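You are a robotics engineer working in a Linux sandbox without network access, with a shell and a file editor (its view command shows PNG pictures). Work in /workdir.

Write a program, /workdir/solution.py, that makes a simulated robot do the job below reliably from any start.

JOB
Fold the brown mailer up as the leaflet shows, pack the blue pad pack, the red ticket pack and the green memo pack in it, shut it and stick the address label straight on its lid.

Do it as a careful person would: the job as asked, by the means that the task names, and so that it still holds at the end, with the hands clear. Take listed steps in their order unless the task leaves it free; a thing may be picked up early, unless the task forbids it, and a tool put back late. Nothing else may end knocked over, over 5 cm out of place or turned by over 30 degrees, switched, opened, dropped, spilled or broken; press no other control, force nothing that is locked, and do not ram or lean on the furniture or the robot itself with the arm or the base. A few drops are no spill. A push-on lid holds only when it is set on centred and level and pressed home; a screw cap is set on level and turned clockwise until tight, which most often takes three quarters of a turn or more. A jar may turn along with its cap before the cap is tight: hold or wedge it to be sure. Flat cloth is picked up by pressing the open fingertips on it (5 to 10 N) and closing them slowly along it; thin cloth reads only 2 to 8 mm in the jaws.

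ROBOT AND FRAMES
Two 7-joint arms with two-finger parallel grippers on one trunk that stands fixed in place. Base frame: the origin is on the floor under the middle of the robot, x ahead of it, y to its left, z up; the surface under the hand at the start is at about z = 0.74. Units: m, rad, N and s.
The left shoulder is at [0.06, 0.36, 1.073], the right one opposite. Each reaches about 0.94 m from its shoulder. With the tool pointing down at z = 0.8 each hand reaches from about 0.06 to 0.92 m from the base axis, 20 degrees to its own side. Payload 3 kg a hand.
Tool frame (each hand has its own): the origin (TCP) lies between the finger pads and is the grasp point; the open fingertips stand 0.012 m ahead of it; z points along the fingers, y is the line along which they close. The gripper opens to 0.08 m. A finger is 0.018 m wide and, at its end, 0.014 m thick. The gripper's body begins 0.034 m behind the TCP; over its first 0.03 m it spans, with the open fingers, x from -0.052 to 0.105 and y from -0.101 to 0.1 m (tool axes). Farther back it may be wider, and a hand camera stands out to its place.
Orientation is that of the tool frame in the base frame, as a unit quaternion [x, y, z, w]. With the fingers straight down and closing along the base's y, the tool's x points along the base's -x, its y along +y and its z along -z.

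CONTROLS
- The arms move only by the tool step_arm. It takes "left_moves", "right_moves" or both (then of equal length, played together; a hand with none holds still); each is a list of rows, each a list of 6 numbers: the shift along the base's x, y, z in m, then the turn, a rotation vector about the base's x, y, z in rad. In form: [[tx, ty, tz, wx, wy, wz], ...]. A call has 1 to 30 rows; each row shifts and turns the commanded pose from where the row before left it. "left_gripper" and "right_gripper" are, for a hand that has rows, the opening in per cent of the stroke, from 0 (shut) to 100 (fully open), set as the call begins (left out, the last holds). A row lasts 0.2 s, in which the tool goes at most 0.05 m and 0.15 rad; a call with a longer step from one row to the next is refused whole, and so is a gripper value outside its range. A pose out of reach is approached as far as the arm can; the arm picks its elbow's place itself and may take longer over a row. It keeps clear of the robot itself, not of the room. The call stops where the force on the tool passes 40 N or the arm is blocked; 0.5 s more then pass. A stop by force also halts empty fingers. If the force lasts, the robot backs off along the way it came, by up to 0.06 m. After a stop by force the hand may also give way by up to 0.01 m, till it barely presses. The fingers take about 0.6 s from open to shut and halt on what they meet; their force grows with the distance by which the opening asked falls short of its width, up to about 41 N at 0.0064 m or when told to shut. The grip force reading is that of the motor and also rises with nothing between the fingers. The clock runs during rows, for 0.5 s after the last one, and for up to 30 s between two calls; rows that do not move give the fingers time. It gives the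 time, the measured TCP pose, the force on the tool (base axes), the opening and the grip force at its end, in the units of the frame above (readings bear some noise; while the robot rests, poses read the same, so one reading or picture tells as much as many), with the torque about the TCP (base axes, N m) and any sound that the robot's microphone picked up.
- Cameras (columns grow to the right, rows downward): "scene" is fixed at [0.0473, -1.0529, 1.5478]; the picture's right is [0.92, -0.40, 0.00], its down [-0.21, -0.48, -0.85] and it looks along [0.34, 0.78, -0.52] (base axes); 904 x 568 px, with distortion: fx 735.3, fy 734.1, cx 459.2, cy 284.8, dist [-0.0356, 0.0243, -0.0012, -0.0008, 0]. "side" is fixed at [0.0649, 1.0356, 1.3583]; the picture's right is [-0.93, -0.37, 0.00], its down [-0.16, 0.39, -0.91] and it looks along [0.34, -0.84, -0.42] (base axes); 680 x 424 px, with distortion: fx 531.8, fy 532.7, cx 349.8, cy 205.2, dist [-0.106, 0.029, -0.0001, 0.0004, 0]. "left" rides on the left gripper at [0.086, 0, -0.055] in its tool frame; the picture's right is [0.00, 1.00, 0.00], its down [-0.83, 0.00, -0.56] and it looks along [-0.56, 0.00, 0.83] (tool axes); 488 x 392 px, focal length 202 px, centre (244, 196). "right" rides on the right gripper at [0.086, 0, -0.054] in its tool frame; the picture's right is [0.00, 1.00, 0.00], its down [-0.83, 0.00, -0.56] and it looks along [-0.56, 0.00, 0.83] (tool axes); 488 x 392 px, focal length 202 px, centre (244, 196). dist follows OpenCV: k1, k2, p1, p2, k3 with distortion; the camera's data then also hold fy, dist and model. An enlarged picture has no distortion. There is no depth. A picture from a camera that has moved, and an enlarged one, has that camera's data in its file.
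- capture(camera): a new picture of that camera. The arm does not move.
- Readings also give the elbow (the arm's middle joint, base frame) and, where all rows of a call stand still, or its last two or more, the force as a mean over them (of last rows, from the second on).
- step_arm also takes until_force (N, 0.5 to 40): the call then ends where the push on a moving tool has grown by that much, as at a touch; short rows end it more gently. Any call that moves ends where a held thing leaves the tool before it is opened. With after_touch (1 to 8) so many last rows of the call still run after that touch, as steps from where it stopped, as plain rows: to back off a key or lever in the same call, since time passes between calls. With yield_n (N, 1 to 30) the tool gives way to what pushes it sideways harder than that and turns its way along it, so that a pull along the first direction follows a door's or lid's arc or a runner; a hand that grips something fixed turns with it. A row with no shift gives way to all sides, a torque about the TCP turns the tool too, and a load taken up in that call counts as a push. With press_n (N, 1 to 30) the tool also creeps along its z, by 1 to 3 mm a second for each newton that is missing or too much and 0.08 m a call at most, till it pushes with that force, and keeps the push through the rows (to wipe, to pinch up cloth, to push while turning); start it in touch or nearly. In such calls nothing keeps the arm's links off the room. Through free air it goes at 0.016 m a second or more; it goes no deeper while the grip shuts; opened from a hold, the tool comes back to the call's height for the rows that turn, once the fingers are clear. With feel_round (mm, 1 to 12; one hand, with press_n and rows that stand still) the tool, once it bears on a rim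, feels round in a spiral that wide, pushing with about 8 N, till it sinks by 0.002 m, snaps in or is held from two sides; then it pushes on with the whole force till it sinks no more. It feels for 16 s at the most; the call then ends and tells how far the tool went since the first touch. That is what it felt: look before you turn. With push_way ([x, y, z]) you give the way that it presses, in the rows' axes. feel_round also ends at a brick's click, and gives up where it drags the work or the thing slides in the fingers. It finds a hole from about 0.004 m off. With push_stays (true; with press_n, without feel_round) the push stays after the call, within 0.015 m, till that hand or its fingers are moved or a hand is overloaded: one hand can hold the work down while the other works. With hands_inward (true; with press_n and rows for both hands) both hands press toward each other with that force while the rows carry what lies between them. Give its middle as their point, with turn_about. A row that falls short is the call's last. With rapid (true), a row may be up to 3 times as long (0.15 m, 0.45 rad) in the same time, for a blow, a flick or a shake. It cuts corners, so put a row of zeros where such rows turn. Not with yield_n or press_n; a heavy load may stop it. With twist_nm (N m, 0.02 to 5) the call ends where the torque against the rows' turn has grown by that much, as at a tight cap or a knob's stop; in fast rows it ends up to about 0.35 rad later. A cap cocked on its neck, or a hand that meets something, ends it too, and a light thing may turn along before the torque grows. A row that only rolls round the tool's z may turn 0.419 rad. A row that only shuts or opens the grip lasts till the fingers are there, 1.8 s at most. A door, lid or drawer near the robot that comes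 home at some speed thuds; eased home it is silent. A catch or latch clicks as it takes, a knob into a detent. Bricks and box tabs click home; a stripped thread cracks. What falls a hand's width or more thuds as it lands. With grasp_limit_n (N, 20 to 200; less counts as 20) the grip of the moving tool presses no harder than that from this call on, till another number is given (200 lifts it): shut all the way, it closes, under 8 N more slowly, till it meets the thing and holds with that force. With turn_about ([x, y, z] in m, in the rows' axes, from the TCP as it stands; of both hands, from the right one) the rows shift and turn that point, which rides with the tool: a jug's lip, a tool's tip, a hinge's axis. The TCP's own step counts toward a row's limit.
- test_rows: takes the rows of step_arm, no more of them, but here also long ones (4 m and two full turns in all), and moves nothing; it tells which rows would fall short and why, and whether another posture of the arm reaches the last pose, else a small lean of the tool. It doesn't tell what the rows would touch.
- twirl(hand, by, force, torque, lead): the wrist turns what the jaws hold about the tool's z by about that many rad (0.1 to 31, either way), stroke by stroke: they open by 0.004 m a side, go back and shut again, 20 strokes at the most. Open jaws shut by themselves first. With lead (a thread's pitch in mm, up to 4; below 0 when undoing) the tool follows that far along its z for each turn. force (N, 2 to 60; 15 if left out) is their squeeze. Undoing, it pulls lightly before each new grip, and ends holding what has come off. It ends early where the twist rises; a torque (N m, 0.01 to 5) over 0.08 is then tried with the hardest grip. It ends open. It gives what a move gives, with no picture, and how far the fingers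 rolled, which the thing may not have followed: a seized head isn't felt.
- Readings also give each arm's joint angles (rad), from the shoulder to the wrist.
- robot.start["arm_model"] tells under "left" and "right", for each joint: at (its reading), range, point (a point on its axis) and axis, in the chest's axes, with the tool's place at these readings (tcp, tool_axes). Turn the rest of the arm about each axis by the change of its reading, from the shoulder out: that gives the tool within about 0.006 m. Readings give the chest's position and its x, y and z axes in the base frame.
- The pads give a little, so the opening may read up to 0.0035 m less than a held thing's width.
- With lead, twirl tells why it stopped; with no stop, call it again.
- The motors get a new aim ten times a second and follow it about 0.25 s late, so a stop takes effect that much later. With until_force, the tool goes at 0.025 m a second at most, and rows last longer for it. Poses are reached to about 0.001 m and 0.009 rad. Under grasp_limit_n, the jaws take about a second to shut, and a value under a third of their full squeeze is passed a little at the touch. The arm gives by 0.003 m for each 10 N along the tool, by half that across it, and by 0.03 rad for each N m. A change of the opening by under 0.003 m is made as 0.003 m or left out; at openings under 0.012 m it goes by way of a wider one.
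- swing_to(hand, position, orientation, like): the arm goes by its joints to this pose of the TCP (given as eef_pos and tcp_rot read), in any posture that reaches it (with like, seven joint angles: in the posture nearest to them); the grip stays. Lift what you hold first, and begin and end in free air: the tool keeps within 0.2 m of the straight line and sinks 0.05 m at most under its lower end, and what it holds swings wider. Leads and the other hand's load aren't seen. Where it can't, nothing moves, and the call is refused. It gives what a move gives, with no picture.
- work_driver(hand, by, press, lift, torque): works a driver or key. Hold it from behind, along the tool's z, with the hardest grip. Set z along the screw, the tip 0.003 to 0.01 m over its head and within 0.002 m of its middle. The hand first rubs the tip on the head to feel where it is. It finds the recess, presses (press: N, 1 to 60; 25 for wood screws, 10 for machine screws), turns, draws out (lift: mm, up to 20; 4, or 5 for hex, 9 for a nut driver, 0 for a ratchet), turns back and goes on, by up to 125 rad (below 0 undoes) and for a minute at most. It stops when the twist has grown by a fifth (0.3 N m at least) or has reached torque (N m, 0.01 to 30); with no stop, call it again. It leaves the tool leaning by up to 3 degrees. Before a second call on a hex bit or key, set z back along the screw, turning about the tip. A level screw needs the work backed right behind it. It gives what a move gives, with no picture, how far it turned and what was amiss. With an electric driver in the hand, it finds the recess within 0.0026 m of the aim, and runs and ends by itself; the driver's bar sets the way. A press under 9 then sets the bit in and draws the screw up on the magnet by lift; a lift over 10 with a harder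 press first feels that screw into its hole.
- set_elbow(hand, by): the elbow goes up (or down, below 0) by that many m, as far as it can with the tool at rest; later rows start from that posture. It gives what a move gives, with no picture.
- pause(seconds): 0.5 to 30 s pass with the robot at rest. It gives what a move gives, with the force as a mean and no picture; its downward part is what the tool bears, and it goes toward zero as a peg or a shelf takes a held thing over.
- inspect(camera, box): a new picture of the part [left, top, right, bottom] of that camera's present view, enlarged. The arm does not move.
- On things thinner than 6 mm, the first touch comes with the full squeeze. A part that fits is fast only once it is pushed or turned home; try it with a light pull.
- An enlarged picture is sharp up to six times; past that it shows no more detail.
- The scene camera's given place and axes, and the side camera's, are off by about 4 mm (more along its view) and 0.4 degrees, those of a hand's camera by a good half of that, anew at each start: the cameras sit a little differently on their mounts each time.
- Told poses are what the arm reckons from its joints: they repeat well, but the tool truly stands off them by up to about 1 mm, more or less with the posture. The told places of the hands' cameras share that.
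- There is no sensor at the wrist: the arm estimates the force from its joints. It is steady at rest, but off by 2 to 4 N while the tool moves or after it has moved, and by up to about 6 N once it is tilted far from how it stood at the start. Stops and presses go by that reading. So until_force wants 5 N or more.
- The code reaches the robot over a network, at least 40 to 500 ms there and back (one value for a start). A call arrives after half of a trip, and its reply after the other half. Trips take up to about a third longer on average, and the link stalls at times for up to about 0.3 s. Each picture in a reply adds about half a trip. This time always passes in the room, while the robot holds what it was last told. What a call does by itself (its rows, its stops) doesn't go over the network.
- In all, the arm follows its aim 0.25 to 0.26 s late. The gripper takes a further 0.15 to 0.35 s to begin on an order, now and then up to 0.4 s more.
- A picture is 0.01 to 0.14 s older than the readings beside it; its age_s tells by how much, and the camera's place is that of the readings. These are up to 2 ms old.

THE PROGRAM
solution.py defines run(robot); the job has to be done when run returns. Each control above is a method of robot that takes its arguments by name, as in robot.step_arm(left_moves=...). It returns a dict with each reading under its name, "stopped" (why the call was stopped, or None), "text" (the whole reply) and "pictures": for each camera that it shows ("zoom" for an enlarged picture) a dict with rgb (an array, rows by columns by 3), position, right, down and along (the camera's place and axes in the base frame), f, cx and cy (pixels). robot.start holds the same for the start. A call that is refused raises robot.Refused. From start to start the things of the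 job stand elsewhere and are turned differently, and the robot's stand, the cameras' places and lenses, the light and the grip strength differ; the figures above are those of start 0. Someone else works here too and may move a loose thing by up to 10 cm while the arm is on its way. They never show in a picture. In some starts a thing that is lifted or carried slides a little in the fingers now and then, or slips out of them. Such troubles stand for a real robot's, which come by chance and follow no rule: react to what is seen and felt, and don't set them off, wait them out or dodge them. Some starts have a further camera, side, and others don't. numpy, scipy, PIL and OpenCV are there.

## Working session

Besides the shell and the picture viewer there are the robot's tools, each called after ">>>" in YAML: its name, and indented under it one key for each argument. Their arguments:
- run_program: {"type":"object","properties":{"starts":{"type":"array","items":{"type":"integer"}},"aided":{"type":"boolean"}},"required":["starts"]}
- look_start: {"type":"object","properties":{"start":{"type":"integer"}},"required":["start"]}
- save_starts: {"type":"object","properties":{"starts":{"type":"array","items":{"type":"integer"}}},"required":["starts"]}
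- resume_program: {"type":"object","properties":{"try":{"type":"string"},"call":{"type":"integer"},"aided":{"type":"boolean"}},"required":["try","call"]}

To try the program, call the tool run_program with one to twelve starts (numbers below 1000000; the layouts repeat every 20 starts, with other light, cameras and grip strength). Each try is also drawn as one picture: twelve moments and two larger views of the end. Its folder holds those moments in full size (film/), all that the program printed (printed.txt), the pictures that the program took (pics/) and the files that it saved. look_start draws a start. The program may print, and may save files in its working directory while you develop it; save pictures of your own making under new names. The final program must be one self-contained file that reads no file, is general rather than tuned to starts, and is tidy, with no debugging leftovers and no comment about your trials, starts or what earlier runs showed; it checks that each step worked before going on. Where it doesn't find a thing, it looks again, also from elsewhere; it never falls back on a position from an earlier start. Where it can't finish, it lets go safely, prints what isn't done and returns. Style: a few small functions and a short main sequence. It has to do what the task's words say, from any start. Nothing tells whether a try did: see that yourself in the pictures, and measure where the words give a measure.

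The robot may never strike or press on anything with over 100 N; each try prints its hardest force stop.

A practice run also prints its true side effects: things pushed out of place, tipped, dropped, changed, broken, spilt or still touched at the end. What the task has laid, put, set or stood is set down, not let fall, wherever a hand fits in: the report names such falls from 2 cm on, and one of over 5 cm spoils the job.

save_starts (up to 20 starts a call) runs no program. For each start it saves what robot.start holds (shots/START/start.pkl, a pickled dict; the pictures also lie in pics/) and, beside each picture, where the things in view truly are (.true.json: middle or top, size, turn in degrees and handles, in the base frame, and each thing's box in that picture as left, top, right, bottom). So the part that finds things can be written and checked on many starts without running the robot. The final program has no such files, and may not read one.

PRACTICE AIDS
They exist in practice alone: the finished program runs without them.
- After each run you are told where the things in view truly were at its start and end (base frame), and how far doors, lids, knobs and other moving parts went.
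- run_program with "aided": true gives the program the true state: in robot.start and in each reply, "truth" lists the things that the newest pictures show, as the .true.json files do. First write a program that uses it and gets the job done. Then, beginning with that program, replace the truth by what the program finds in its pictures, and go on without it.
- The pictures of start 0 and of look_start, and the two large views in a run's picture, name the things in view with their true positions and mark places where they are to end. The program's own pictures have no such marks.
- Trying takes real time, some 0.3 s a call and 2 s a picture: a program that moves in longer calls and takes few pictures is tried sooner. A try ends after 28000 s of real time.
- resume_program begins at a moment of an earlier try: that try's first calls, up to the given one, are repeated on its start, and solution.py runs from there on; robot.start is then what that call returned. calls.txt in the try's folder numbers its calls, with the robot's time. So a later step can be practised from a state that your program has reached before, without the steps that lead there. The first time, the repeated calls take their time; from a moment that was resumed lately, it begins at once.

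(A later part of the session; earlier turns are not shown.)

```bash
cd /workdir && ls dev runs | head -100 && cat mk.sh simf.sh
```

```text
run042: FULL BOX formed (resume 042 end; box .452,.048 yaw 0). 2nd roll works without holder from the squeeze on
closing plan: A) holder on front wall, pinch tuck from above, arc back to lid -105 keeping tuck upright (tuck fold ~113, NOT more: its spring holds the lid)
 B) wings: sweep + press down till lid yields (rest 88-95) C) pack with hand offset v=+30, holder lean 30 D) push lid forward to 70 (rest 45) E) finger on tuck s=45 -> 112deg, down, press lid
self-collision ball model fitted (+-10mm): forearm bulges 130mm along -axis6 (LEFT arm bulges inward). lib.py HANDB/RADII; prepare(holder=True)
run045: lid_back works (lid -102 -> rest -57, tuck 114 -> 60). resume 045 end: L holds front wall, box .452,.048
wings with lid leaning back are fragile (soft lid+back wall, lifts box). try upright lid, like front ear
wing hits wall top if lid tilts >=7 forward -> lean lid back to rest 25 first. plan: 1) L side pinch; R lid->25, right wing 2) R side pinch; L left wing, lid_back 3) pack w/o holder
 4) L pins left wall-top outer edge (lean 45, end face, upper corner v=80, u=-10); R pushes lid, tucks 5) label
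dev:
arms.py
batch.py
dry.py
e1.py
e2.py
e3.py
e_roll1.py
e_roll2.py
kin.py
layouts.py
lib.py
meet.pk
meet.py
meet2.py
scan.py
sim.py
steps.py
tools.py

runs:
002_start8
003_start8
004_start18
005_start18
006_start18
007_start18
008_start18
009_start10
010_start10
011_start18
012_start10
013_start0
014_start10
015_start10
016_start10
017_start10
018_start10
019_start10
020_start10
021_start10
022_start10
023_start18
024_start18
025_start18
026_start18
027_start18
028_start18
029_start18
030_start18
031_start18
032_start18
033_start18
034_start18
035_start18
036_start18
037_start18
038_start18
039_start18
040_start18
041_start18
042_start18
043_start18
044_start18
045_start18
cat dev/lib.py dev/steps.py dev/${1:-e1}.py > solution.py
python dev/sim.py "$@" 2>&1 | sed 's/[LR].tip>[lr]\(inner\|outer\):[0-9]* *//g; s/ \(lbe\|lfe\|rbe\|rfe\|linner\|rinner\|louter\|router\|ltop\|rtop\)=\(84\|90\|96\)//g' | sed 's/ [lr]inner>pack0:[0-9]*//; s/ [lr]wing=8[89]//g' | grep -v '^ *$' | cut -c1-200
```

```bash
cd /workdir && cat dev/lib.py
```

```text
import numpy as np, json, pickle
from scipy.spatial.transform import Rotation as Rot, Slerp
np.set_printoptions(precision=1,suppress=True,linewidth=200)
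TABLE=0.74
def unit(v):
    v=np.array(v,float); return v/np.linalg.norm(v)
def rad(d): return np.radians(d)
BODY=np.array([(x,y,z) for x,y,z in [(sx*a,sy*b,c) for sx in(-1,1) for sy in(-1,1) for a,b,c in((14,96,-34),(20,102,-42),(30,104,-105))]]
  +[(-52,y,z) for y in(-25,25) for z in(-44,-84)]+[(x,y,z) for y in(-15,15) for x,z in((90,-47),(106,-66))])/1000
def lowest(p,M): return (p+M.apply(BODY))[:,2].min()-TABLE
class Dev:
    def __init__(s,robot):
        s.r=robot; s.sim=type(robot).__name__=='Sim'; s.view={}; s.free=False; s.strict=not s.sim; s.cams={}; s.last=robot.start; s.T={}; s.cmd={}; s.paths=None; s.quiet=()
        s.kin={h:Kin(robot.start if 'arm_model' in robot.start else MODEL,h) for h in ('left','right')}
        s.take(robot.start)
        if 'left_eef_pos' not in robot.start or robot.start['time_s']>0:
            s.take(robot.pause(seconds=0.5)); s.take(robot.capture(camera='scene'))
        for h in ('left','right'): s.sync(h)
    def sync(s,h):
        if not s.paths: s.cmd[h]=(np.array(s.last[h+'_eef_pos']),Rot.from_quat(s.last[h+'_tcp_rot']))
    def take(s,r):
        if 'left_eef_pos' in r: s.last=r
        s.cams.update(r.get('pictures') or {})
        s.fresh={t['name']:t for t in r.get('truth') or []}
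        s.T.update(s.fresh)
        return r
    def frame(s,o=None,yaw=None):
        if o is None:
            m=s.T['brown mailer']; o=m['centre']; yaw=m['yaw']
        s.o=np.array([o[0],o[1],TABLE]); s.R=Rot.from_rotvec([0,0,rad(yaw+90)])
        s.yaw=yaw
    def pose(s,p,z=(0,0,-1),x=(-1,0,0),at=(0,0,12)):
        z=unit(z); x=np.array(x,float); x=unit(x-z*(x@z))
        M=s.R*Rot.from_matrix(np.c_[x,np.cross(z,x),z])
        return s.o+s.R.apply(np.array(p)/1000)-M.apply(np.array(at)/1000),M
    def tip(s,h,at=(0,0,12)):
        M=Rot.from_quat(s.last[h+'_tcp_rot'])
        return s.R.inv().apply(np.array(s.last[h+'_eef_pos'])+M.apply(np.array(at)/1000)-s.o)*1000
    def force(s,h): return s.R.inv().apply(s.last[h+'_force'])
    def move(s,left=None,right=None,step=30,turn=0.12,lg=None,rg=None,wait=0,tag='',**kw):
        ways={h:(w if isinstance(w,list) else [w]) for h,w in (('left',left),('right',right)) if w is not None}
        if s.paths:
            for h,w in ways.items(): s.paths[h]+=w; s.cmd[h]=w[-1]
            return
        n=max(len(w) for w in ways.values())
        rows={h:[] for h in ways}
        for i in range(n):
            d={}
            for h,w in ways.items():
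                p,M=w[min(i,len(w)-1)]; p0,M0=s.cmd[h]
                assert lowest(p,M)>0.004 or s.free,('body low',h,tag,lowest(p,M))
                d[h]=np.r_[p-p0,(M*M0.inv()).as_rotvec()]; s.cmd[h]=(p,M)
            k=int(max(max(np.linalg.norm(x[:3])*1000/step,np.linalg.norm(x[3:])/turn) for x in d.values()))+1
            for h in ways: rows[h]+=[list(d[h]/k)]*k
        for h in ways: rows[h]+=[[0]*6]*wait
        N=len(next(iter(rows.values())))
        for i in range(0,N,30):
            a={h+'_moves':rows[h][i:i+30] for h in ways}
            if lg is not None and i==0: a['left_gripper']=lg
            if rg is not None and i==0: a['right_gripper']=rg
            r=s.take(s.r.step_arm(**a,**kw))
            if 'out of reach' in r['text']:
                print('  SHORT',tag,[l for l in r['text'].split('\n') if 'out of reach' in l])
                if s.strict: raise RuntimeError('short')
                for h in ways: s.sync(h)
                break
            if r['stopped']:
                'as much as was asked' in r['stopped'] or print('  STOPPED',r['stopped'][:120])
                goal={h:s.cmd[h] for h in ways}
                for h in ways: s.sync(h)
                if 'left the tool' in r['stopped']: return s.move(**goal,step=step,turn=turn,wait=wait,tag=tag,**kw)
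                if s.strict and 'as much as' not in r['stopped']: s.show('stop'); raise RuntimeError('stop')
                break
        if tag: s.show(tag,ways)
        return r
    def show(s,tag,hands=('left','right')):
        out=f"[{s.last['time_s']:.1f}] {tag}:"
        for h in hands:
            e=s.R.inv().apply(np.array(s.last[h+'_eef_pos'])-s.cmd[h][0])*1000
            a=np.degrees((Rot.from_quat(s.last[h+'_tcp_rot'])*s.cmd[h][1].inv()).magnitude())
            out+=f" {h[0].upper()} tip{s.tip(h)} err{e} {a:.1f}d F{s.force(h)} w{s.last[h+'_gripper_width']*1000:.1f}"
        print(out)
        for l in s.last['text'].split('\n'):
            if not l.startswith(('time_s','left_','right_','chest','left joints','right joints','stops so far','stopped in','left hand out','right hand out')): print('     ',l)
    def angles(s,cams=("scene",),tag="",only=""):
        if tag.split(" ")[0] in s.quiet: return
        if s.paths: return
        F={}
        for c in cams:
            if c=='side' and not s.sim and 'side' not in s.cams: continue
            s.take(s.r.capture(camera=c)); F.update(s.fresh)
        m=F.get('brown mailer')
        o=''
        if m:
            q=s.R.inv().apply(np.array(m['centre'])-s.o)*1000
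            o=f"@{q[0]:.0f},{q[1]:.0f},{q[2]:.0f},{m['yaw']-s.yaw:.0f}d t{m['tilt']}"
        sh=lambda n:n[13:].replace('left ','l').replace('right ','r').replace(' wall','').replace('wall ','').replace('lid wing','wing').replace(' flap','').replace('front ear','fe').replace('back ear','be')
        A=' '.join(f"{sh(n)}={t['now']:.0f}" for n,t in sorted(F.items()) if 'now' in t and abs(t['now'])>2.5 and (not only or sh(n) in only.split()))
        print(f' {tag}',o,A,'|',s.r.contacts() if s.sim else '')
        if s.sim and s.view: s.r.snap(tag,**s.view)
    def zoom(s,cam,p,half=90):
        if s.sim or s.paths: return
        c=s.cams.get(cam) or s.r.capture(camera=cam)['pictures'][cam]
        q=s.o+s.R.apply(np.array(p)/1000)-c['position']
        u=c['cx']+c['f']*(q@c['right'])/(q@c['along']);v=c['cy']+c['f']*(q@c['down'])/(q@c['along'])
        H,W=c['rgb'].shape[:2]
        s.take(s.r.inspect(camera=cam,box=[int(max(0,u-half)),int(max(0,v-half*.63)),int(min(W,u+half)),int(min(H,v+half*.63))]))
    def unpin(s,h,up=40):
        p,M=s.cmd[h]; s.move(**{h:(p+(0,0,up/1000),M)},step=10,wait=1); s.sync(h)
    def pin(s,h,p,z,x,n=25):
        p=np.array(p,float)
        s.move(**{h:s.pose(p+(0,0,60),z,x)})
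        s.move(**{h:s.pose(p+(0,0,14),z,x)},step=15)
        s.move(**{h:s.pose(p,z,x)},until_force=6,step=2)
        s.move(**{h:s.cmd[h]},wait=8,press_n=n,push_way=[0,0,-1],push_stays=True)
def e(a): return np.array([np.cos(rad(a)),np.sin(rad(a))])
def pt(a,b,s,off=1.5): return np.array([83.2,1.5])+71.1*e(a)+6.7*e((a+b)/2)+s*e(b)+off*e(b-90)

MODEL={'arm_model': {'left': {'at': [0.15481, 0.03805, 0.10123, 2.13244, -0.00471, 0.97162, 0.25918], 'range': [[-2.86234, 2.86234], [-1.72788, 1.72788], [-2.86234, 2.86234], [0.10472, 3.03687], [-2.86234, 2.86234], [-0.57596, 3.12414], [-3.64774, 2.07694]], 'point': [[0.06, 0.36, 0.0], [0.06, 0.36, 0.0], [0.0719, 0.3581, 0.3158], [0.1516, 0.3373, 0.3126], [0.5032, 0.2447, 0.1641], [0.5032, 0.2447, 0.1641], [0.5883, 0.2222, 0.0571]], 'axis': [[0.0, 0.0, -1.0], [0.1541, 0.9881, 0.0], [-0.0376, 0.0059, -0.9993], [0.2531, 0.9674, -0.0038], [-0.7982, 0.2111, 0.5642], [0.2557, 0.9668, 0.0], [0.0003, -0.0001, 1.0]], 'slides': [False, False, False, False, False, False, False], 'tcp': [0.5883, 0.2222, -0.0429], 'tool_axes': [[-1.0, -0.0005, 0.0003], [-0.0005, 1.0, 0.0001], [-0.0003, 0.0001, -1.0]]}, 'right': {'at': [0.21694, -0.1878, 0.09128, 2.39843, 0.02059, 0.93044, 0.29444], 'range': [[-2.86234, 2.86234], [-1.72788, 1.72788], [-2.86234, 2.86234], [0.10472, 3.03687], [-2.86234, 2.86234], [-0.57596, 3.12414], [-3.64774, 2.07694]], 'point': [[0.06, -0.36, 0.0], [0.06, -0.36, 0.0], [0.0024, -0.3727, 0.3104], [0.0796, -0.348, 0.3258], [0.4209, -0.2428, 0.1624], [0.4209, -0.2428, 0.1624], [0.5051, -0.2174, 0.0554]], 'axis': [[0.0, 0.0, 1.0], [-0.2152, 0.9766, 0.0], [-0.1823, -0.0402, 0.9824], [-0.3018, 0.9532, -0.017], [0.7673, 0.2323, -0.5977], [-0.2901, 0.957, -0.0005], [-0.0001, -0.0006, -1.0]], 'slides': [False, False, False, False, False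, False, False], 'tcp': [0.5051, -0.2174, -0.0446], 'tool_axes': [[-1.0, 0.0002, 0.0001], [0.0002, 1.0, -0.0006], [-0.0001, -0.0006, -1.0]]}}, 'chest position': [0, 0, 1.0731]}
class Kin:
    def __init__(s,start,h):
        m=start['arm_model'][h]; ch=np.array(start['chest position']); s.s=1 if h=='left' else -1
        s.q0=np.array(m['at']); s.lim=np.array(m['range']); s.P=np.array(m['point'])+ch
        s.A=np.array([unit(a) for a in m['axis']]); s.tcp=np.array(m['tcp'])+ch; s.M=np.array(m['tool_axes']).T
        s.K=np.array([np.cross(np.eye(3),a) for a in s.A]); s.K2=s.K@s.K
    def fk(s,q):
        N=len(q); t=(q-s.q0)[:,:,None,None]; Rs=np.eye(3)+np.sin(t)*s.K+(1-np.cos(t))*s.K2
        R=np.tile(np.eye(3),(N,1,1)); t=np.zeros((N,3)); P=np.empty((N,7,3)); A=np.empty((N,7,3))
        for i in range(7):
            P[:,i]=R@s.P[i]+t; A[:,i]=R@s.A[i]; R=R@Rs[:,i]; t=P[:,i]-R@s.P[i]
        return R@s.tcp+t,R@s.M,P,A
    def step(s,q,p,M,q1=None):
        x,R,P,A=s.fk(q); e=np.c_[p-x,Rot.from_matrix(M@R.transpose(0,2,1)).as_rotvec()*.2]
        J=np.concatenate([np.cross(A,x[:,None]-P),A*.2],2).transpose(0,2,1)
        Ji=J.transpose(0,2,1)@np.linalg.inv(J@J.transpose(0,2,1)+1e-5*np.eye(6)); dq=(Ji@e[...,None])[...,0]
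        if q1 is not None: dq+=(np.eye(7)-Ji@J)[:,:,0]*(q1-q[:,0])[:,None]
        return q+dq*np.minimum(1,.3/(np.abs(dq).max(1,keepdims=True)+1e-9)),P,J
    def postures(s,now,p,M):
        b=-np.arctan2(*(p-s.P[0])[1::-1]); q1=b-s.s*np.arange(-1.25,1.26,.125); q=np.tile(now,(len(q1),1))
        for k in range(63): q=s.step(q,p,M.as_matrix(),q1 if k<60 else None)[0]
        return q
    def balls(s,q):
        x,R,P,A=s.fk(q); w=P[:,4]; u=(P[:,3]-w)/.395
        return np.concatenate([np.stack([w-.075*A[:,5],w-.06*A[:,5]+.12*u,w+.22*u,P[:,3],w],1),x[:,None]+(R@HANDB.T).transpose(0,2,1)],1)
    def rate(s,q,path,room):
        worst=np.full((3,len(q)),9.); Q=[]
        for (p0,M0),(p,M) in zip(path,path[1:]):
            w=(M*M0.inv()).as_rotvec(); n=int(max(np.linalg.norm(p-p0)/.015,np.linalg.norm(w)/.05))+1
            for k in range(1,n+1):
                q,P,J=s.step(q,p0+(p-p0)*k/n,(Rot.from_rotvec(w*k/n)*M0).as_matrix())
                worst=np.minimum(worst,[np.minimum(q-s.lim[:,0],s.lim[:,1]-q).min(1)/.3,np.linalg.svd(J,compute_uv=False)[:,-1]/.06,room(s.balls(q))])
        return worst
HANDB=np.array([(0,0,-250),(0,0,-185),(0,0,-135)]+[(0,y,z) for y in(-84,-30,30,84) for z in(-85,-57)]+[(92,0,-64),(-32,0,-63)])/1000
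RADII=np.array([56,45,58,70,50,46,47,42]+[22]*8+[20,24])/1000
def gaps(a,b): return np.linalg.norm(a[:,:,None]-b[:,None],axis=3)-RADII[:,None]-RADII
def prepare(d,hands,fn,holder=False):
    "rehearse fn, then put each of the hands in the posture that suits it best"
    keep=(dict(d.cmd),d.o,d.R); d.paths={h:[d.cmd[h]] for h in SIDE}; fn(); paths=d.paths; d.paths=None; d.cmd,d.o,d.R=keep
    if d.sim: return
    for h in hands.split():
        K=d.kin[h]; p,M=d.cmd[h]; now=np.array(d.last[h+'_joint angles']); q=np.r_[K.postures(now,p,M),now[None]]
        other=d.kin[OTHER[h]].balls(np.array([d.last[OTHER[h]+'_joint angles']]))
        if holder: room=lambda B:((K.s*(B[:,:5]-d.o)@d.R.apply(V))-RADII[:5]).min(1)/.12
        else: room=lambda B:(np.minimum(gaps(B,other)[:,:5].min((1,2)),gaps(B,other)[:,:,:5].min((1,2)))-.01)/.06
        W=K.rate(q,paths[h],room); sc=np.minimum(W.min(0),1)+.05*np.minimum(W,2).mean(0)
        rob=np.minimum(sc[1:-2],np.minimum(sc[:-3],sc[2:-1])); k=rob.argmax()+1
        stay=sc[-1]>min(rob.max(),1)-.05 and rob[np.abs(q[1:-2]-now).max(1).argmin()]>min(rob.max(),1)-.15
        print('  plan',h,''.join('.' if x<0 else str(min(9,int(x*10))) for x in sc),'stay' if stay else k,np.array2string(W[:,-1 if stay else k],precision=2))
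        if not stay: d.take(d.r.swing_to(hand=h,position=list(p),orientation=list(M.as_quat()),like=list(q[k]))); d.sync(h)
def perform(d,hands,fn,**k): prepare(d,hands,fn,**k); fn()
```

```bash
cd /workdir && cat dev/steps.py; cat dev/e2.py; cat dev/e3.py
```

```text
U,V,H=np.eye(3)
SIDE={'left':1,'right':-1}
OTHER={'left':'right','right':'left'}
def lean(out,deg):
    "finger direction whose top leans along out"
    return -H*np.cos(rad(deg))-out*np.sin(rad(deg))
def go(d,h,w,g=None,**kw):
    if g is not None: kw[h[0]+'g']=g/.8
    return d.move(**{h:w},**kw)
def upright(M):
    z=M.apply(H); a=np.cross(z,-H); n=np.linalg.norm(a)
    return Rot.from_rotvec(a/max(n,1e-9)*np.arcsin(min(n,1)))*M
def travel(d,h,pose,g=None,height=200):
    "up, over, down"
    p,M=d.cmd[h]; q,N=pose; z=max(TABLE+height/1000,q[2])
    half=lambda M,p:Slerp([0,1],Rot.concatenate([M,upright(M)]))(np.clip((z-p[2])/.2,0,1))
    go(d,h,[(np.r_[p[:2],max(z,p[2])],half(M,p)),(np.r_[q[:2],z],half(N,q)),pose],g,step=45,turn=.14)
def park(d,h,g=None):
    s=SIDE[h]; travel(d,h,(np.array([.48,d.o[1]+s*.31,.99]),Rot.from_rotvec([0,0,-s*rad(45)])*Rot.from_quat([0,1,0,0])),g)
def pin(d,h,p,out,tilt,x,n=28,g=72):
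    p=np.array(p,float); z=lean(out,tilt); at=(9*np.sign(out@x),0,12)
    travel(d,h,d.pose(p+30*H,z,x,at),g)
    go(d,h,d.pose(p+9*H,z,x,at),step=10)
    go(d,h,d.pose(p-3*H,z,x,at),until_force=6,step=2)
    go(d,h,d.cmd[h],wait=8,press_n=n,push_way=[0,0,-1],push_stays=True)
def turned(vec,axis,deg): return Rot.from_rotvec(axis*rad(deg)).apply(vec)
def relocate(d,tag=''):
    d.angles(tag=tag,cams=('scene',)); d.frame()
def drag(d,h,du):
    z=lean(U,0); at=(0,0,12)
    travel(d,h,d.pose((10,0,25),z,-U),72)
    go(d,h,d.pose((10,0,9),z,-U),step=10)
    go(d,h,d.pose((10,0,-3),z,-U),until_force=6,step=2)
    p,M=d.cmd[h]
    go(d,h,(p+d.R.apply(U*du/1000),M),step=4,press_n=8,push_way=[0,0,-1],wait=1)
    d.unpin(h); relocate(d,'dragged')
def front_wall(d,h):
    v=SIDE[h]*35
    def F(b,r,tilt,z=12):
        c=np.array([51.6,1.5])+r*e(b)+1.5*e(b-90)
        return d.pose((-c[0],v,c[1]),lean(-U,tilt),-U,(-9,0,z))
    d.free=True
    travel(d,h,F(20,90,14,2),0)
    go(d,h,[F(0,84,14,2),F(0,76,14,2)],step=10)
    go(d,h,[F(0,69,14,2)]+[F(b,69,14+b/4,2) for b in range(4,40,5)],step=4); d.angles(tag='front 39')
    d.free=False
    go(d,h,[F(b,68,24,2) for b in range(45,76,6)],step=8); d.angles(tag='front 75')
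    for bs in ((85,95,105),(115,125,135),(143,)):
        go(d,h,[F(b,58,20) for b in bs],step=6,wait=1,tag='' if d.sim or bs[0]<140 else 'x'); d.angles(tag=f'front {bs[-1]}')
    go(d,h,d.cmd[h],wait=50)
    go(d,h,[F(b,60,20) for b in (130,110,90,70)]+[F(55,70,20),F(65,130,10)],step=20)
def grip_pose(d,h,W,up=0,back=0,pitch=0,tip=0,far=230):
    s=SIDE[h]; T=lambda x:turned(x,V,W-90+pitch); K=lambda x:turned(x,U,-s*tip)
    return d.pose(np.array([51.6,s*far,up])+turned(-103.2*U,V,pitch)+K(s*(HV-far)*V+1.5*H+T((52+back)*H)),K(T(lean(s*V,HL))),K(T(s*V)))
def hold(d,h,W0,W=90):
    travel(d,h,grip_pose(d,h,W0,back=50),44)
    go(d,h,grip_pose(d,h,W0),step=15)
    go(d,h,d.cmd[h],0,wait=4)
    go(d,h,[grip_pose(d,h,w) for w in np.linspace(W0,W,4)],step=8,wait=1)
def let_go(d,h):
    go(d,h,d.cmd[h],50,wait=4)
    go(d,h,grip_pose(d,h,85,back=60),step=20)
def front_ear(d,h):
    s=SIDE[h]
    def F(g,z=38,r=36):
        c=np.array([-51.6,s*80,z])
        along=s*V*np.cos(rad(g))+U*np.sin(rad(g)); back=-U*np.cos(rad(g))+s*V*np.sin(rad(g))
        reach=1.5+9*abs(back[0])+6.75*abs(back[1])
        return d.pose(c+along*r+back*reach,-H,-U,(0,-s*42.75,12))
    travel(d,h,F(-15),72)
    for gs in ((0,15,30,45,60),(75,90,105,120),(135,145,152)):
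        go(d,h,[F(g) for g in gs],step=8,wait=1); d.angles(tag=f'fe {gs[-1]}')
    go(d,h,d.cmd[h],wait=25)
    go(d,h,[F(g) for g in (130,110,90,70)]+[F(70,100)],step=20); d.angles(tag='fe off')
def touch(d,p,n,z,x,yc=0,half=13.5):
    "pose with the fingertip's end resting on the plane through p with outward normal n"
    x=unit(x-z*(x@z)); y=np.cross(z,x)
    return d.pose(p+n*(9*abs(x@n)+half*abs(y@n)),z,x,(0,yc,12))
def roll(d,h,far=230):
    s=SIDE[h]; o=OTHER[h]; out=s*V
    def P(a,t,i,r,up=0):
        c=np.array([83.2,1.5+up])+71.1*e(a)+6.7*e(a+t)+r*e(a+t+i)+1.5*e(a+t+i-90); return c[0]*out+c[1]*H
    def N(b): n=e(b-90); return n[0]*out+n[1]*H
    def F(p,tilt,z): return d.pose(p+25*U,lean(out,tilt),out,(-9,0,z))
    def T(a,t,i,r,al,yaw=90,w=0,u=0):
        z=lean(out,al); x=turned(unit(out-z*(z@out)),z,-s*yaw)
        return touch(d,P(a,t,i,r)+u*U,N(a+t+i),z,x,*((-s*(w/2+6.75),6.75) if w else ()))
    travel(d,h,F(P(0,0,0,90,28),20,-6),0)
    go(d,o,grip_pose(d,o,90,tip=np.degrees(28/(230+far)),far=far),step=6,wait=2); d.angles(tag='raised')
    go(d,h,F(P(0,0,0,68,28),20,-6),step=8)
    d.move(**{o:grip_pose(d,o,90),h:F(P(7,7,6,67),24,-6)},step=4,wait=1); d.angles(tag='lowered')
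    go(d,h,[F(P(a,7,6,67),30,-6) for a in range(12,37,6)]+[F(P(a,7,6,67),30+(a-36)*.3,0) for a in range(42,61,6)],step=10); d.angles(tag='side 46')
    go(d,h,[T(70,7,6,54,28,0,u=20)]+[T(76,7,6,52,25,y) for y in (20,40,60,75,90)],step=10,wait=1); d.angles(tag='yawed')
    go(d,h,T(76,7,6,52,25,w=64),step=30)
    go(d,h,d.cmd[h],64,wait=4)
    go(d,h,[T(a,t,9,50,25,w=64) for a,t in ((84,8),(90,12),(90,30),(90,45),(90,58))],step=8,wait=1); d.angles(tag='top 58')
    go(d,h,[T(90,t,10,46,20,w=64,u=7) for t in (70,82,92)],step=8,wait=1); d.angles(tag='top 92')
    for t,i,al in ((105,12,12),(108,25,5),(108,38,-3)):
        c=P(90,t,i,40); w=(85-c@out)/np.cos(rad(al))
        go(d,h,d.pose(c+7*U,lean(out,al),-U,(0,-s*w/2,12)),step=6,wait=1)
        go(d,h,d.cmd[h],w,wait=3); d.angles(tag=f'roll {t},{i} w{w:.0f}')
    def S(al,w,hc): return d.pose(7*U+85*out+hc*H,lean(out,al),-U,(0,s*w/2,-6 if al<0 else 12))
    go(d,h,S(-13,34,50),step=6,wait=1); d.angles(tag='leaned')
    for w in (28,22,19):
        go(d,h,S(-13,w,50),w if w>19 else 0,step=2,wait=3); d.angles(tag=f'w{w}')
    go(d,h,S(0,10,30),step=6,wait=2,tag='' if d.sim else 'x'); d.angles(tag='upright')
    go(d,h,d.cmd[h],wait=20,press_n=30,tag='down'); d.angles(tag='down')
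    d.unpin(h,12); go(d,h,d.cmd[h],40,wait=5)
    go(d,h,d.pose((0,s*80,130))); d.angles(tag='up')
def start_back(d,h):
    "h holds the front wall; the other hand pins the back wall"
    o=OTHER[h]; s=SIDE[h]
    pin(d,o,(100,-s*28,0),U,36,-U,20)
    go(d,h,[grip_pose(d,h,90-b*.62,pitch=b) for b in range(8,65,8)],step=15,wait=3,tag='' if d.sim else 'x'); d.angles(tag='base up')
    go(d,h,[grip_pose(d,h,90-b*.62,pitch=b) for b in range(56,19,-9)],step=15); d.angles(tag='base 20')
    p,M=d.cmd[o]; go(d,o,(p+d.R.apply((0,-s*.06,.2)),M),step=20); d.sync(o)
    go(d,h,[grip_pose(d,h,90-b*.62,pitch=b) for b in (10,0)],step=15,wait=1); d.angles(tag='base down')
def back_wall(d,h):
    s=SIDE[h]; out=s*V; o=OTHER[h]
    def F(b,v=67.5,r=190):
        c=np.array([51.6,1.5])+r*e(b)+17*e(b-90)
        return d.pose((c[0],s*v,c[1]),lean(out,55),-out,(0,0,-3))
    travel(d,h,F(20,100),0,height=150)
    go(d,h,[F(20),F(32),F(38)],step=15); d.angles(tag='under')
    let_go(d,o); d.angles(tag='let go')
    pin(d,o,(0,-s*180,0),-out,24,-out,g=50); d.angles(tag='pinned')
    for bs in ((44,52,60),(70,80,90,100),(110,120,130),(136,142)):
        go(d,h,[F(b) for b in bs],step=20,wait=1); d.angles(tag=f'back {bs[-1]}')
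    go(d,h,d.cmd[h],wait=50)
    go(d,h,[F(b) for b in (130,115,100,85,70)]+[F(68,190)],step=30); d.angles(tag='back off')
def back_ear(d,h):
    s=SIDE[h]
    def F(g,tilt,z=42,du=0,dv=0,r=38):
        c=np.array([51.6+du,s*(80+dv),z])
        along=s*V*np.cos(rad(g))-U*np.sin(rad(g)); back=U*np.cos(rad(g))+s*V*np.sin(rad(g))
        fore=9/np.cos(rad(tilt))+max(0,60-z)*np.tan(rad(tilt))*(g<90)
        reach=1.5+fore*abs(back[0])+6.75*abs(back[1])
        x=turned(-U,V,-tilt)
        return d.pose(c+along*r+back*reach,turned(lean(-U,tilt),x,s*SL*np.clip(1.5-g/60,.3,1)),x,(0,-s*(BW/2+6.75),12))
    travel(d,h,F(0,T0,70,-25,20),BW)
    go(d,h,[F(0,T0,49,-10,20),F(0,T0,49,DU,20),F(0,T0,49,DU)],step=10); d.angles(tag='behind')
    for gs in (((0,T0,48,0),(15,T0,47),(30,38,45)),((45,36,44),(60,33),(75,28),(90,25,40,2)),((105,25,38,4),(120,25,38,7),(135,28,38,10),(145,30,38,13),(153,30,38,16))):
        go(d,h,[F(*g) for g in gs],step=8,wait=1); d.angles(tag=f'be {gs[-1][0]}')
    go(d,h,d.cmd[h],wait=25)
    go(d,h,[F(g,25,40,5) for g in (130,110,90,75)]+[F(75,20,100,-20)],step=20); d.angles(tag='be off')
DU=20;BW=72;SL=18;T0=40;HL=20;HV=58
def pitch_box(d,h,deg):
    "tilt the held box about its back edge; the frame follows"
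    ways=[]
    for k in range(4):
        c=d.o+d.R.apply((.0516,0,0)); d.R=d.R*Rot.from_rotvec(V*rad(deg/4)); d.o=c-d.R.apply((.0516,0,0)); ways.append(grip_pose(d,h,90))
    go(d,h,ways,step=12,wait=1)
def slide(d,h,du,dv,dyaw=0):
    ways=[]; o0,R0=d.o,d.R
    for k in (.25,.5,.75,1):
        d.o=o0+R0.apply((du*k/1000,dv*k/1000,0)); d.R=R0*Rot.from_rotvec(H*rad(dyaw*k)); ways.append(grip_pose(d,h,90,up=.5*(k<1)))
    go(d,h,ways,step=12,wait=1)
    if not d.paths: d.yaw+=dyaw
def nudge(d,h,to=93):
    def F(b,r=215):
        c=np.array([51.6,1.5])+r*e(b)+10.5*e(b-90)
        return d.pose((c[0],SIDE[h]*45,c[1]),-H,-U)
    travel(d,h,F(55),0,height=270)
    go(d,h,[F(b) for b in (65,75,85,to)],step=15,wait=2); d.angles(tag='nudged',only='back lid')
    go(d,h,[F(b) for b in (85,75,70)]+[F(70,260)],step=20); d.angles(tag='nudge off',only='back lid')
def crease_back(d,h,top=148):
    s=SIDE[h]
    def F(b,r=60):
        c=np.array([51.6,1.5])+r*e(b); n=e(b-90); z=lean(U,np.clip(130-b,5,50))
        return touch(d,np.array([c[0],s*35,c[1]])+1.5*(n[0]*U+n[1]*H),n[0]*U+n[1]*H,z,U)
    p,M=F(66); travel(d,h,(p+d.R.apply((.04,0,.04)),M),0,height=290)
    for bs in ((66,78,90,100,110),(120,128,134),(140,144,top)):
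        go(d,h,[F(b) for b in bs],step=8 if bs[0]<120 else 4,wait=1,tag='' if d.sim or bs[0]<120 else 'x'); d.angles(tag=f'crease {bs[-1]}',cams=('scene',h))
    go(d,h,d.cmd[h],wait=50)
    go(d,h,[F(b) for b in (135,120,105,90,75,66)]+[(p+d.R.apply((.04,0,.04)),M),(p+d.R.apply((.08,s*.05,.15)),M)],step=20); d.angles(tag='crease off',cams=('scene',h))
def lid_point(b,a,n=0,t=None,s=0):
    "point a along the lid (leaning back by b), n off its inner face; or s along the tuck (leaning back by t)"
    c=np.array([52.6,72.4])+a*e(90-b)
    c=c+(n*e(180-b) if t is None else s*e(90-t)+n*e(180-t))
    return c[0]*U+c[1]*H
def lid_back(d,h):
    s=SIDE[h]
    def F(b,t,r=46): return d.pose(lid_point(b,99.9,0,t,r)+s*25*V,lean(U,t),s*V)
    travel(d,h,F(2,0,80),60,height=270)
    go(d,h,F(2,0),step=15); go(d,h,d.cmd[h],0,wait=4,tag='pinched')
    for bs in ((10,20,30,40),(50,60,70),(80,90),(97,104)):
        go(d,h,[F(b,-b/10) for b in bs],step=12,wait=1,tag='x'); d.angles(tag=f'lid {bs[-1]}',cams=('scene',h),only='back lid tuck')
    go(d,h,[F(b,-b/10+2) for b in (95,85,75,65)],step=15,wait=1)
    go(d,h,d.cmd[h],60,wait=4)
    go(d,h,F(65,-4,110),step=20); d.angles(tag='lid off',cams=('scene',h),only='back lid tuck')
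def side_pose(d,h,back=0,u=-33,tilt=24):
    z=lean(-U,tilt); return d.pose(u*U+SIDE[h]*80*V+58*H-back*z,z,-U)
def hold_side(d,h):
    travel(d,h,side_pose(d,h,60),40,height=270)
    go(d,h,side_pose(d,h),step=15); go(d,h,d.cmd[h],0,wait=4)
def let_side(d,h):
    go(d,h,d.cmd[h],40,wait=4); go(d,h,side_pose(d,h,70),step=20)
def wing(d,h):
    s=SIDE[h]; out=s*V; A=dict(only='back lid tuck lwing rwing')
    def F(g,b,sl=0,tilt=0,a=52,r=48):
        c=r*e(g)+(1.5+9*abs(e(g)[0])+6.75*abs(e(g)[1]))*e(g-90); x=turned(-U,V,tilt)
        return d.pose(lid_point(b,a,c[1])+(72+c[0])*out,turned(lean(U,tilt),x,s*sl),x,(0,-s*42.75,12))
    travel(d,h,F(-12,12,25,18,45,100),72,height=270)
    go(d,h,F(-20,15,25,18,40,52),step=15); d.angles(tag='behind',**A)
    for ks in (((0,0,25,16,40),(10,-5,25,14,40),(22,-5,25,12,40)),((35,-3,25,8,40),(50,0,25,0,42),(65,3,25,-6,44)),((80,6,25,-10,46),(95,9,22,-10,48),(110,12,12,-10,50)),((125,16,4,-10),(140,21,0,-10)),((150,26,0,-10),),((160,32,0,-10),)):
        go(d,h,[F(*k) for k in ks],step=8,wait=1); d.angles(tag=f'wing {ks[-1][0]}',**A)
    go(d,h,[F(*k) for k in ((140,17,0,-10),(120,10,6,-8),(100,8,15,-5),(75,8,25))]+[F(70,8,25,r=100)],step=20); d.angles(tag='wing off',**A)
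def pin_rim(d,h):
    out=SIDE[h]*V; z=lean(out,38); p=-8*U+80*out+77.7*H; F=lambda up:d.pose(p+up*H,z,out,(-9,0,12))
    travel(d,h,d.pose(p+12*H+30*out,z,out,(-9,0,12)),0)
    go(d,h,F(8),step=10); go(d,h,F(-6),until_force=6,step=2)
    go(d,h,d.cmd[h],wait=8,press_n=22,push_way=[0,0,-1],push_stays=True,tag='rim')
def lid_forward(d,h):
    v=SIDE[h]*35*V; A=dict(only='back lid tuck lwing rwing')
    def F(b,a=84): return d.pose(lid_point(b,a,-1.5)+v,lean(U,np.clip(b/3,0,25)),-U,(9,0,12))
    travel(d,h,F(70,225),0,height=230); go(d,h,F(88,140),step=20); d.angles(tag='behind',**A)
    for bs in ((80,68,56,44),(32,20,8,-4),(-16,-28,-40),(-52,-64,-76)):
        go(d,h,[F(b) for b in bs],step=15,wait=1); d.angles(tag=f'lid {-bs[-1]}',**A)
    go(d,h,[F(b) for b in (-60,-45,-30,-15)]+[F(-10,125)],step=15); d.angles(tag='lid off',**A)
def tuck_in(d,h):
    v=SIDE[h]*25*V; A=dict(only='back lid tuck lwing rwing')
    def F(a,t,s=46,tilt=0): return d.pose(lid_point(-a,99.9,-1.5,-a-t,s)+v,lean(U,tilt),-U,(-9,0,12))
    go(d,h,F(12,55),step=25); d.angles(tag='over',**A)
    for ks in (((24,58),(36,62),(42,68)),((45,80),(47,92)),((49,104),(50,115)),((55,116),(60,115))):
        go(d,h,[F(*k) for k in ks],step=8,wait=1); d.angles(tag=f'tuck {ks[-1]}',**A)
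    G=lambda u,z,t=0:d.pose(u*U+z*H+v,lean(U,t),-U,(-9,0,12))
    go(d,h,[G(-44,76,10),G(-52,76,18),G(-68,75,20)],step=5,wait=1); d.angles(tag='out',**A)
    go(d,h,[G(-71,62,16),G(-73,48,12),G(-74,36,10)],step=8,wait=1); d.angles(tag='down',**A)
    go(d,h,[G(-74,115),G(-25,115)],step=20); d.angles(tag='free',**A)
    go(d,h,G(-25,70),step=3,until_force=12); d.angles(tag='pressed',**A)
    go(d,h,G(-25,120)); d.angles(tag='off',**A)
SIM=dict(formed=True,angles={'tuck flap':6,'lid wing':90,'back wall':85},packs=.06)
def run(robot):
    d=Dev(robot); d.frame(); park(d,'left'); park(d,'right')
    hold_side(d,'right'); lid_back(d,'left'); park(d,'left'); let_side(d,'right'); park(d,'right'); relocate(d)
    pin_rim(d,'left'); d.view=dict(views=((90,0),),centre=(20,0,120),scale=.8)
    lid_forward(d,'right'); tuck_in(d,'right')
SIM=dict(angles={'front wall':81,'back wall':85},edge=-100)
def side(d,h,shift,far,skip=False):
    o=OTHER[h]
    def take(): hold(d,o,80); d.angles(tag='held'); slide(d,o,*shift); d.angles(tag='slid'); pitch_box(d,o,20); d.angles(tag='pitched')
    def ear1(): back_ear(d,h); park(d,h); pitch_box(d,o,-20)
    def ear2(): front_ear(d,h); park(d,h)
    def lid(): nudge(d,h,100); park(d,h)
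    def wall(): roll(d,h,far); park(d,h)
    def off(): let_go(d,o); park(d,o)
    if not skip:
        prepare(d,o,lambda:(take(),ear1(),ear2(),wall(),off()))
        take(); perform(d,h,ear1); perform(d,h,ear2)
    perform(d,h,lid); perform(d,h,wall); off(); relocate(d,h+' side')
def run(robot):
    d=Dev(robot); d.frame(); d.quiet='fe raised lowered side yawed top roll w28 w22 w19 slid'.split()
    side(d,'left',(80,0,0),230)
    side(d,'right',(-10,90,5),85)
    d.zoom('scene',(0,0,80),130)
```

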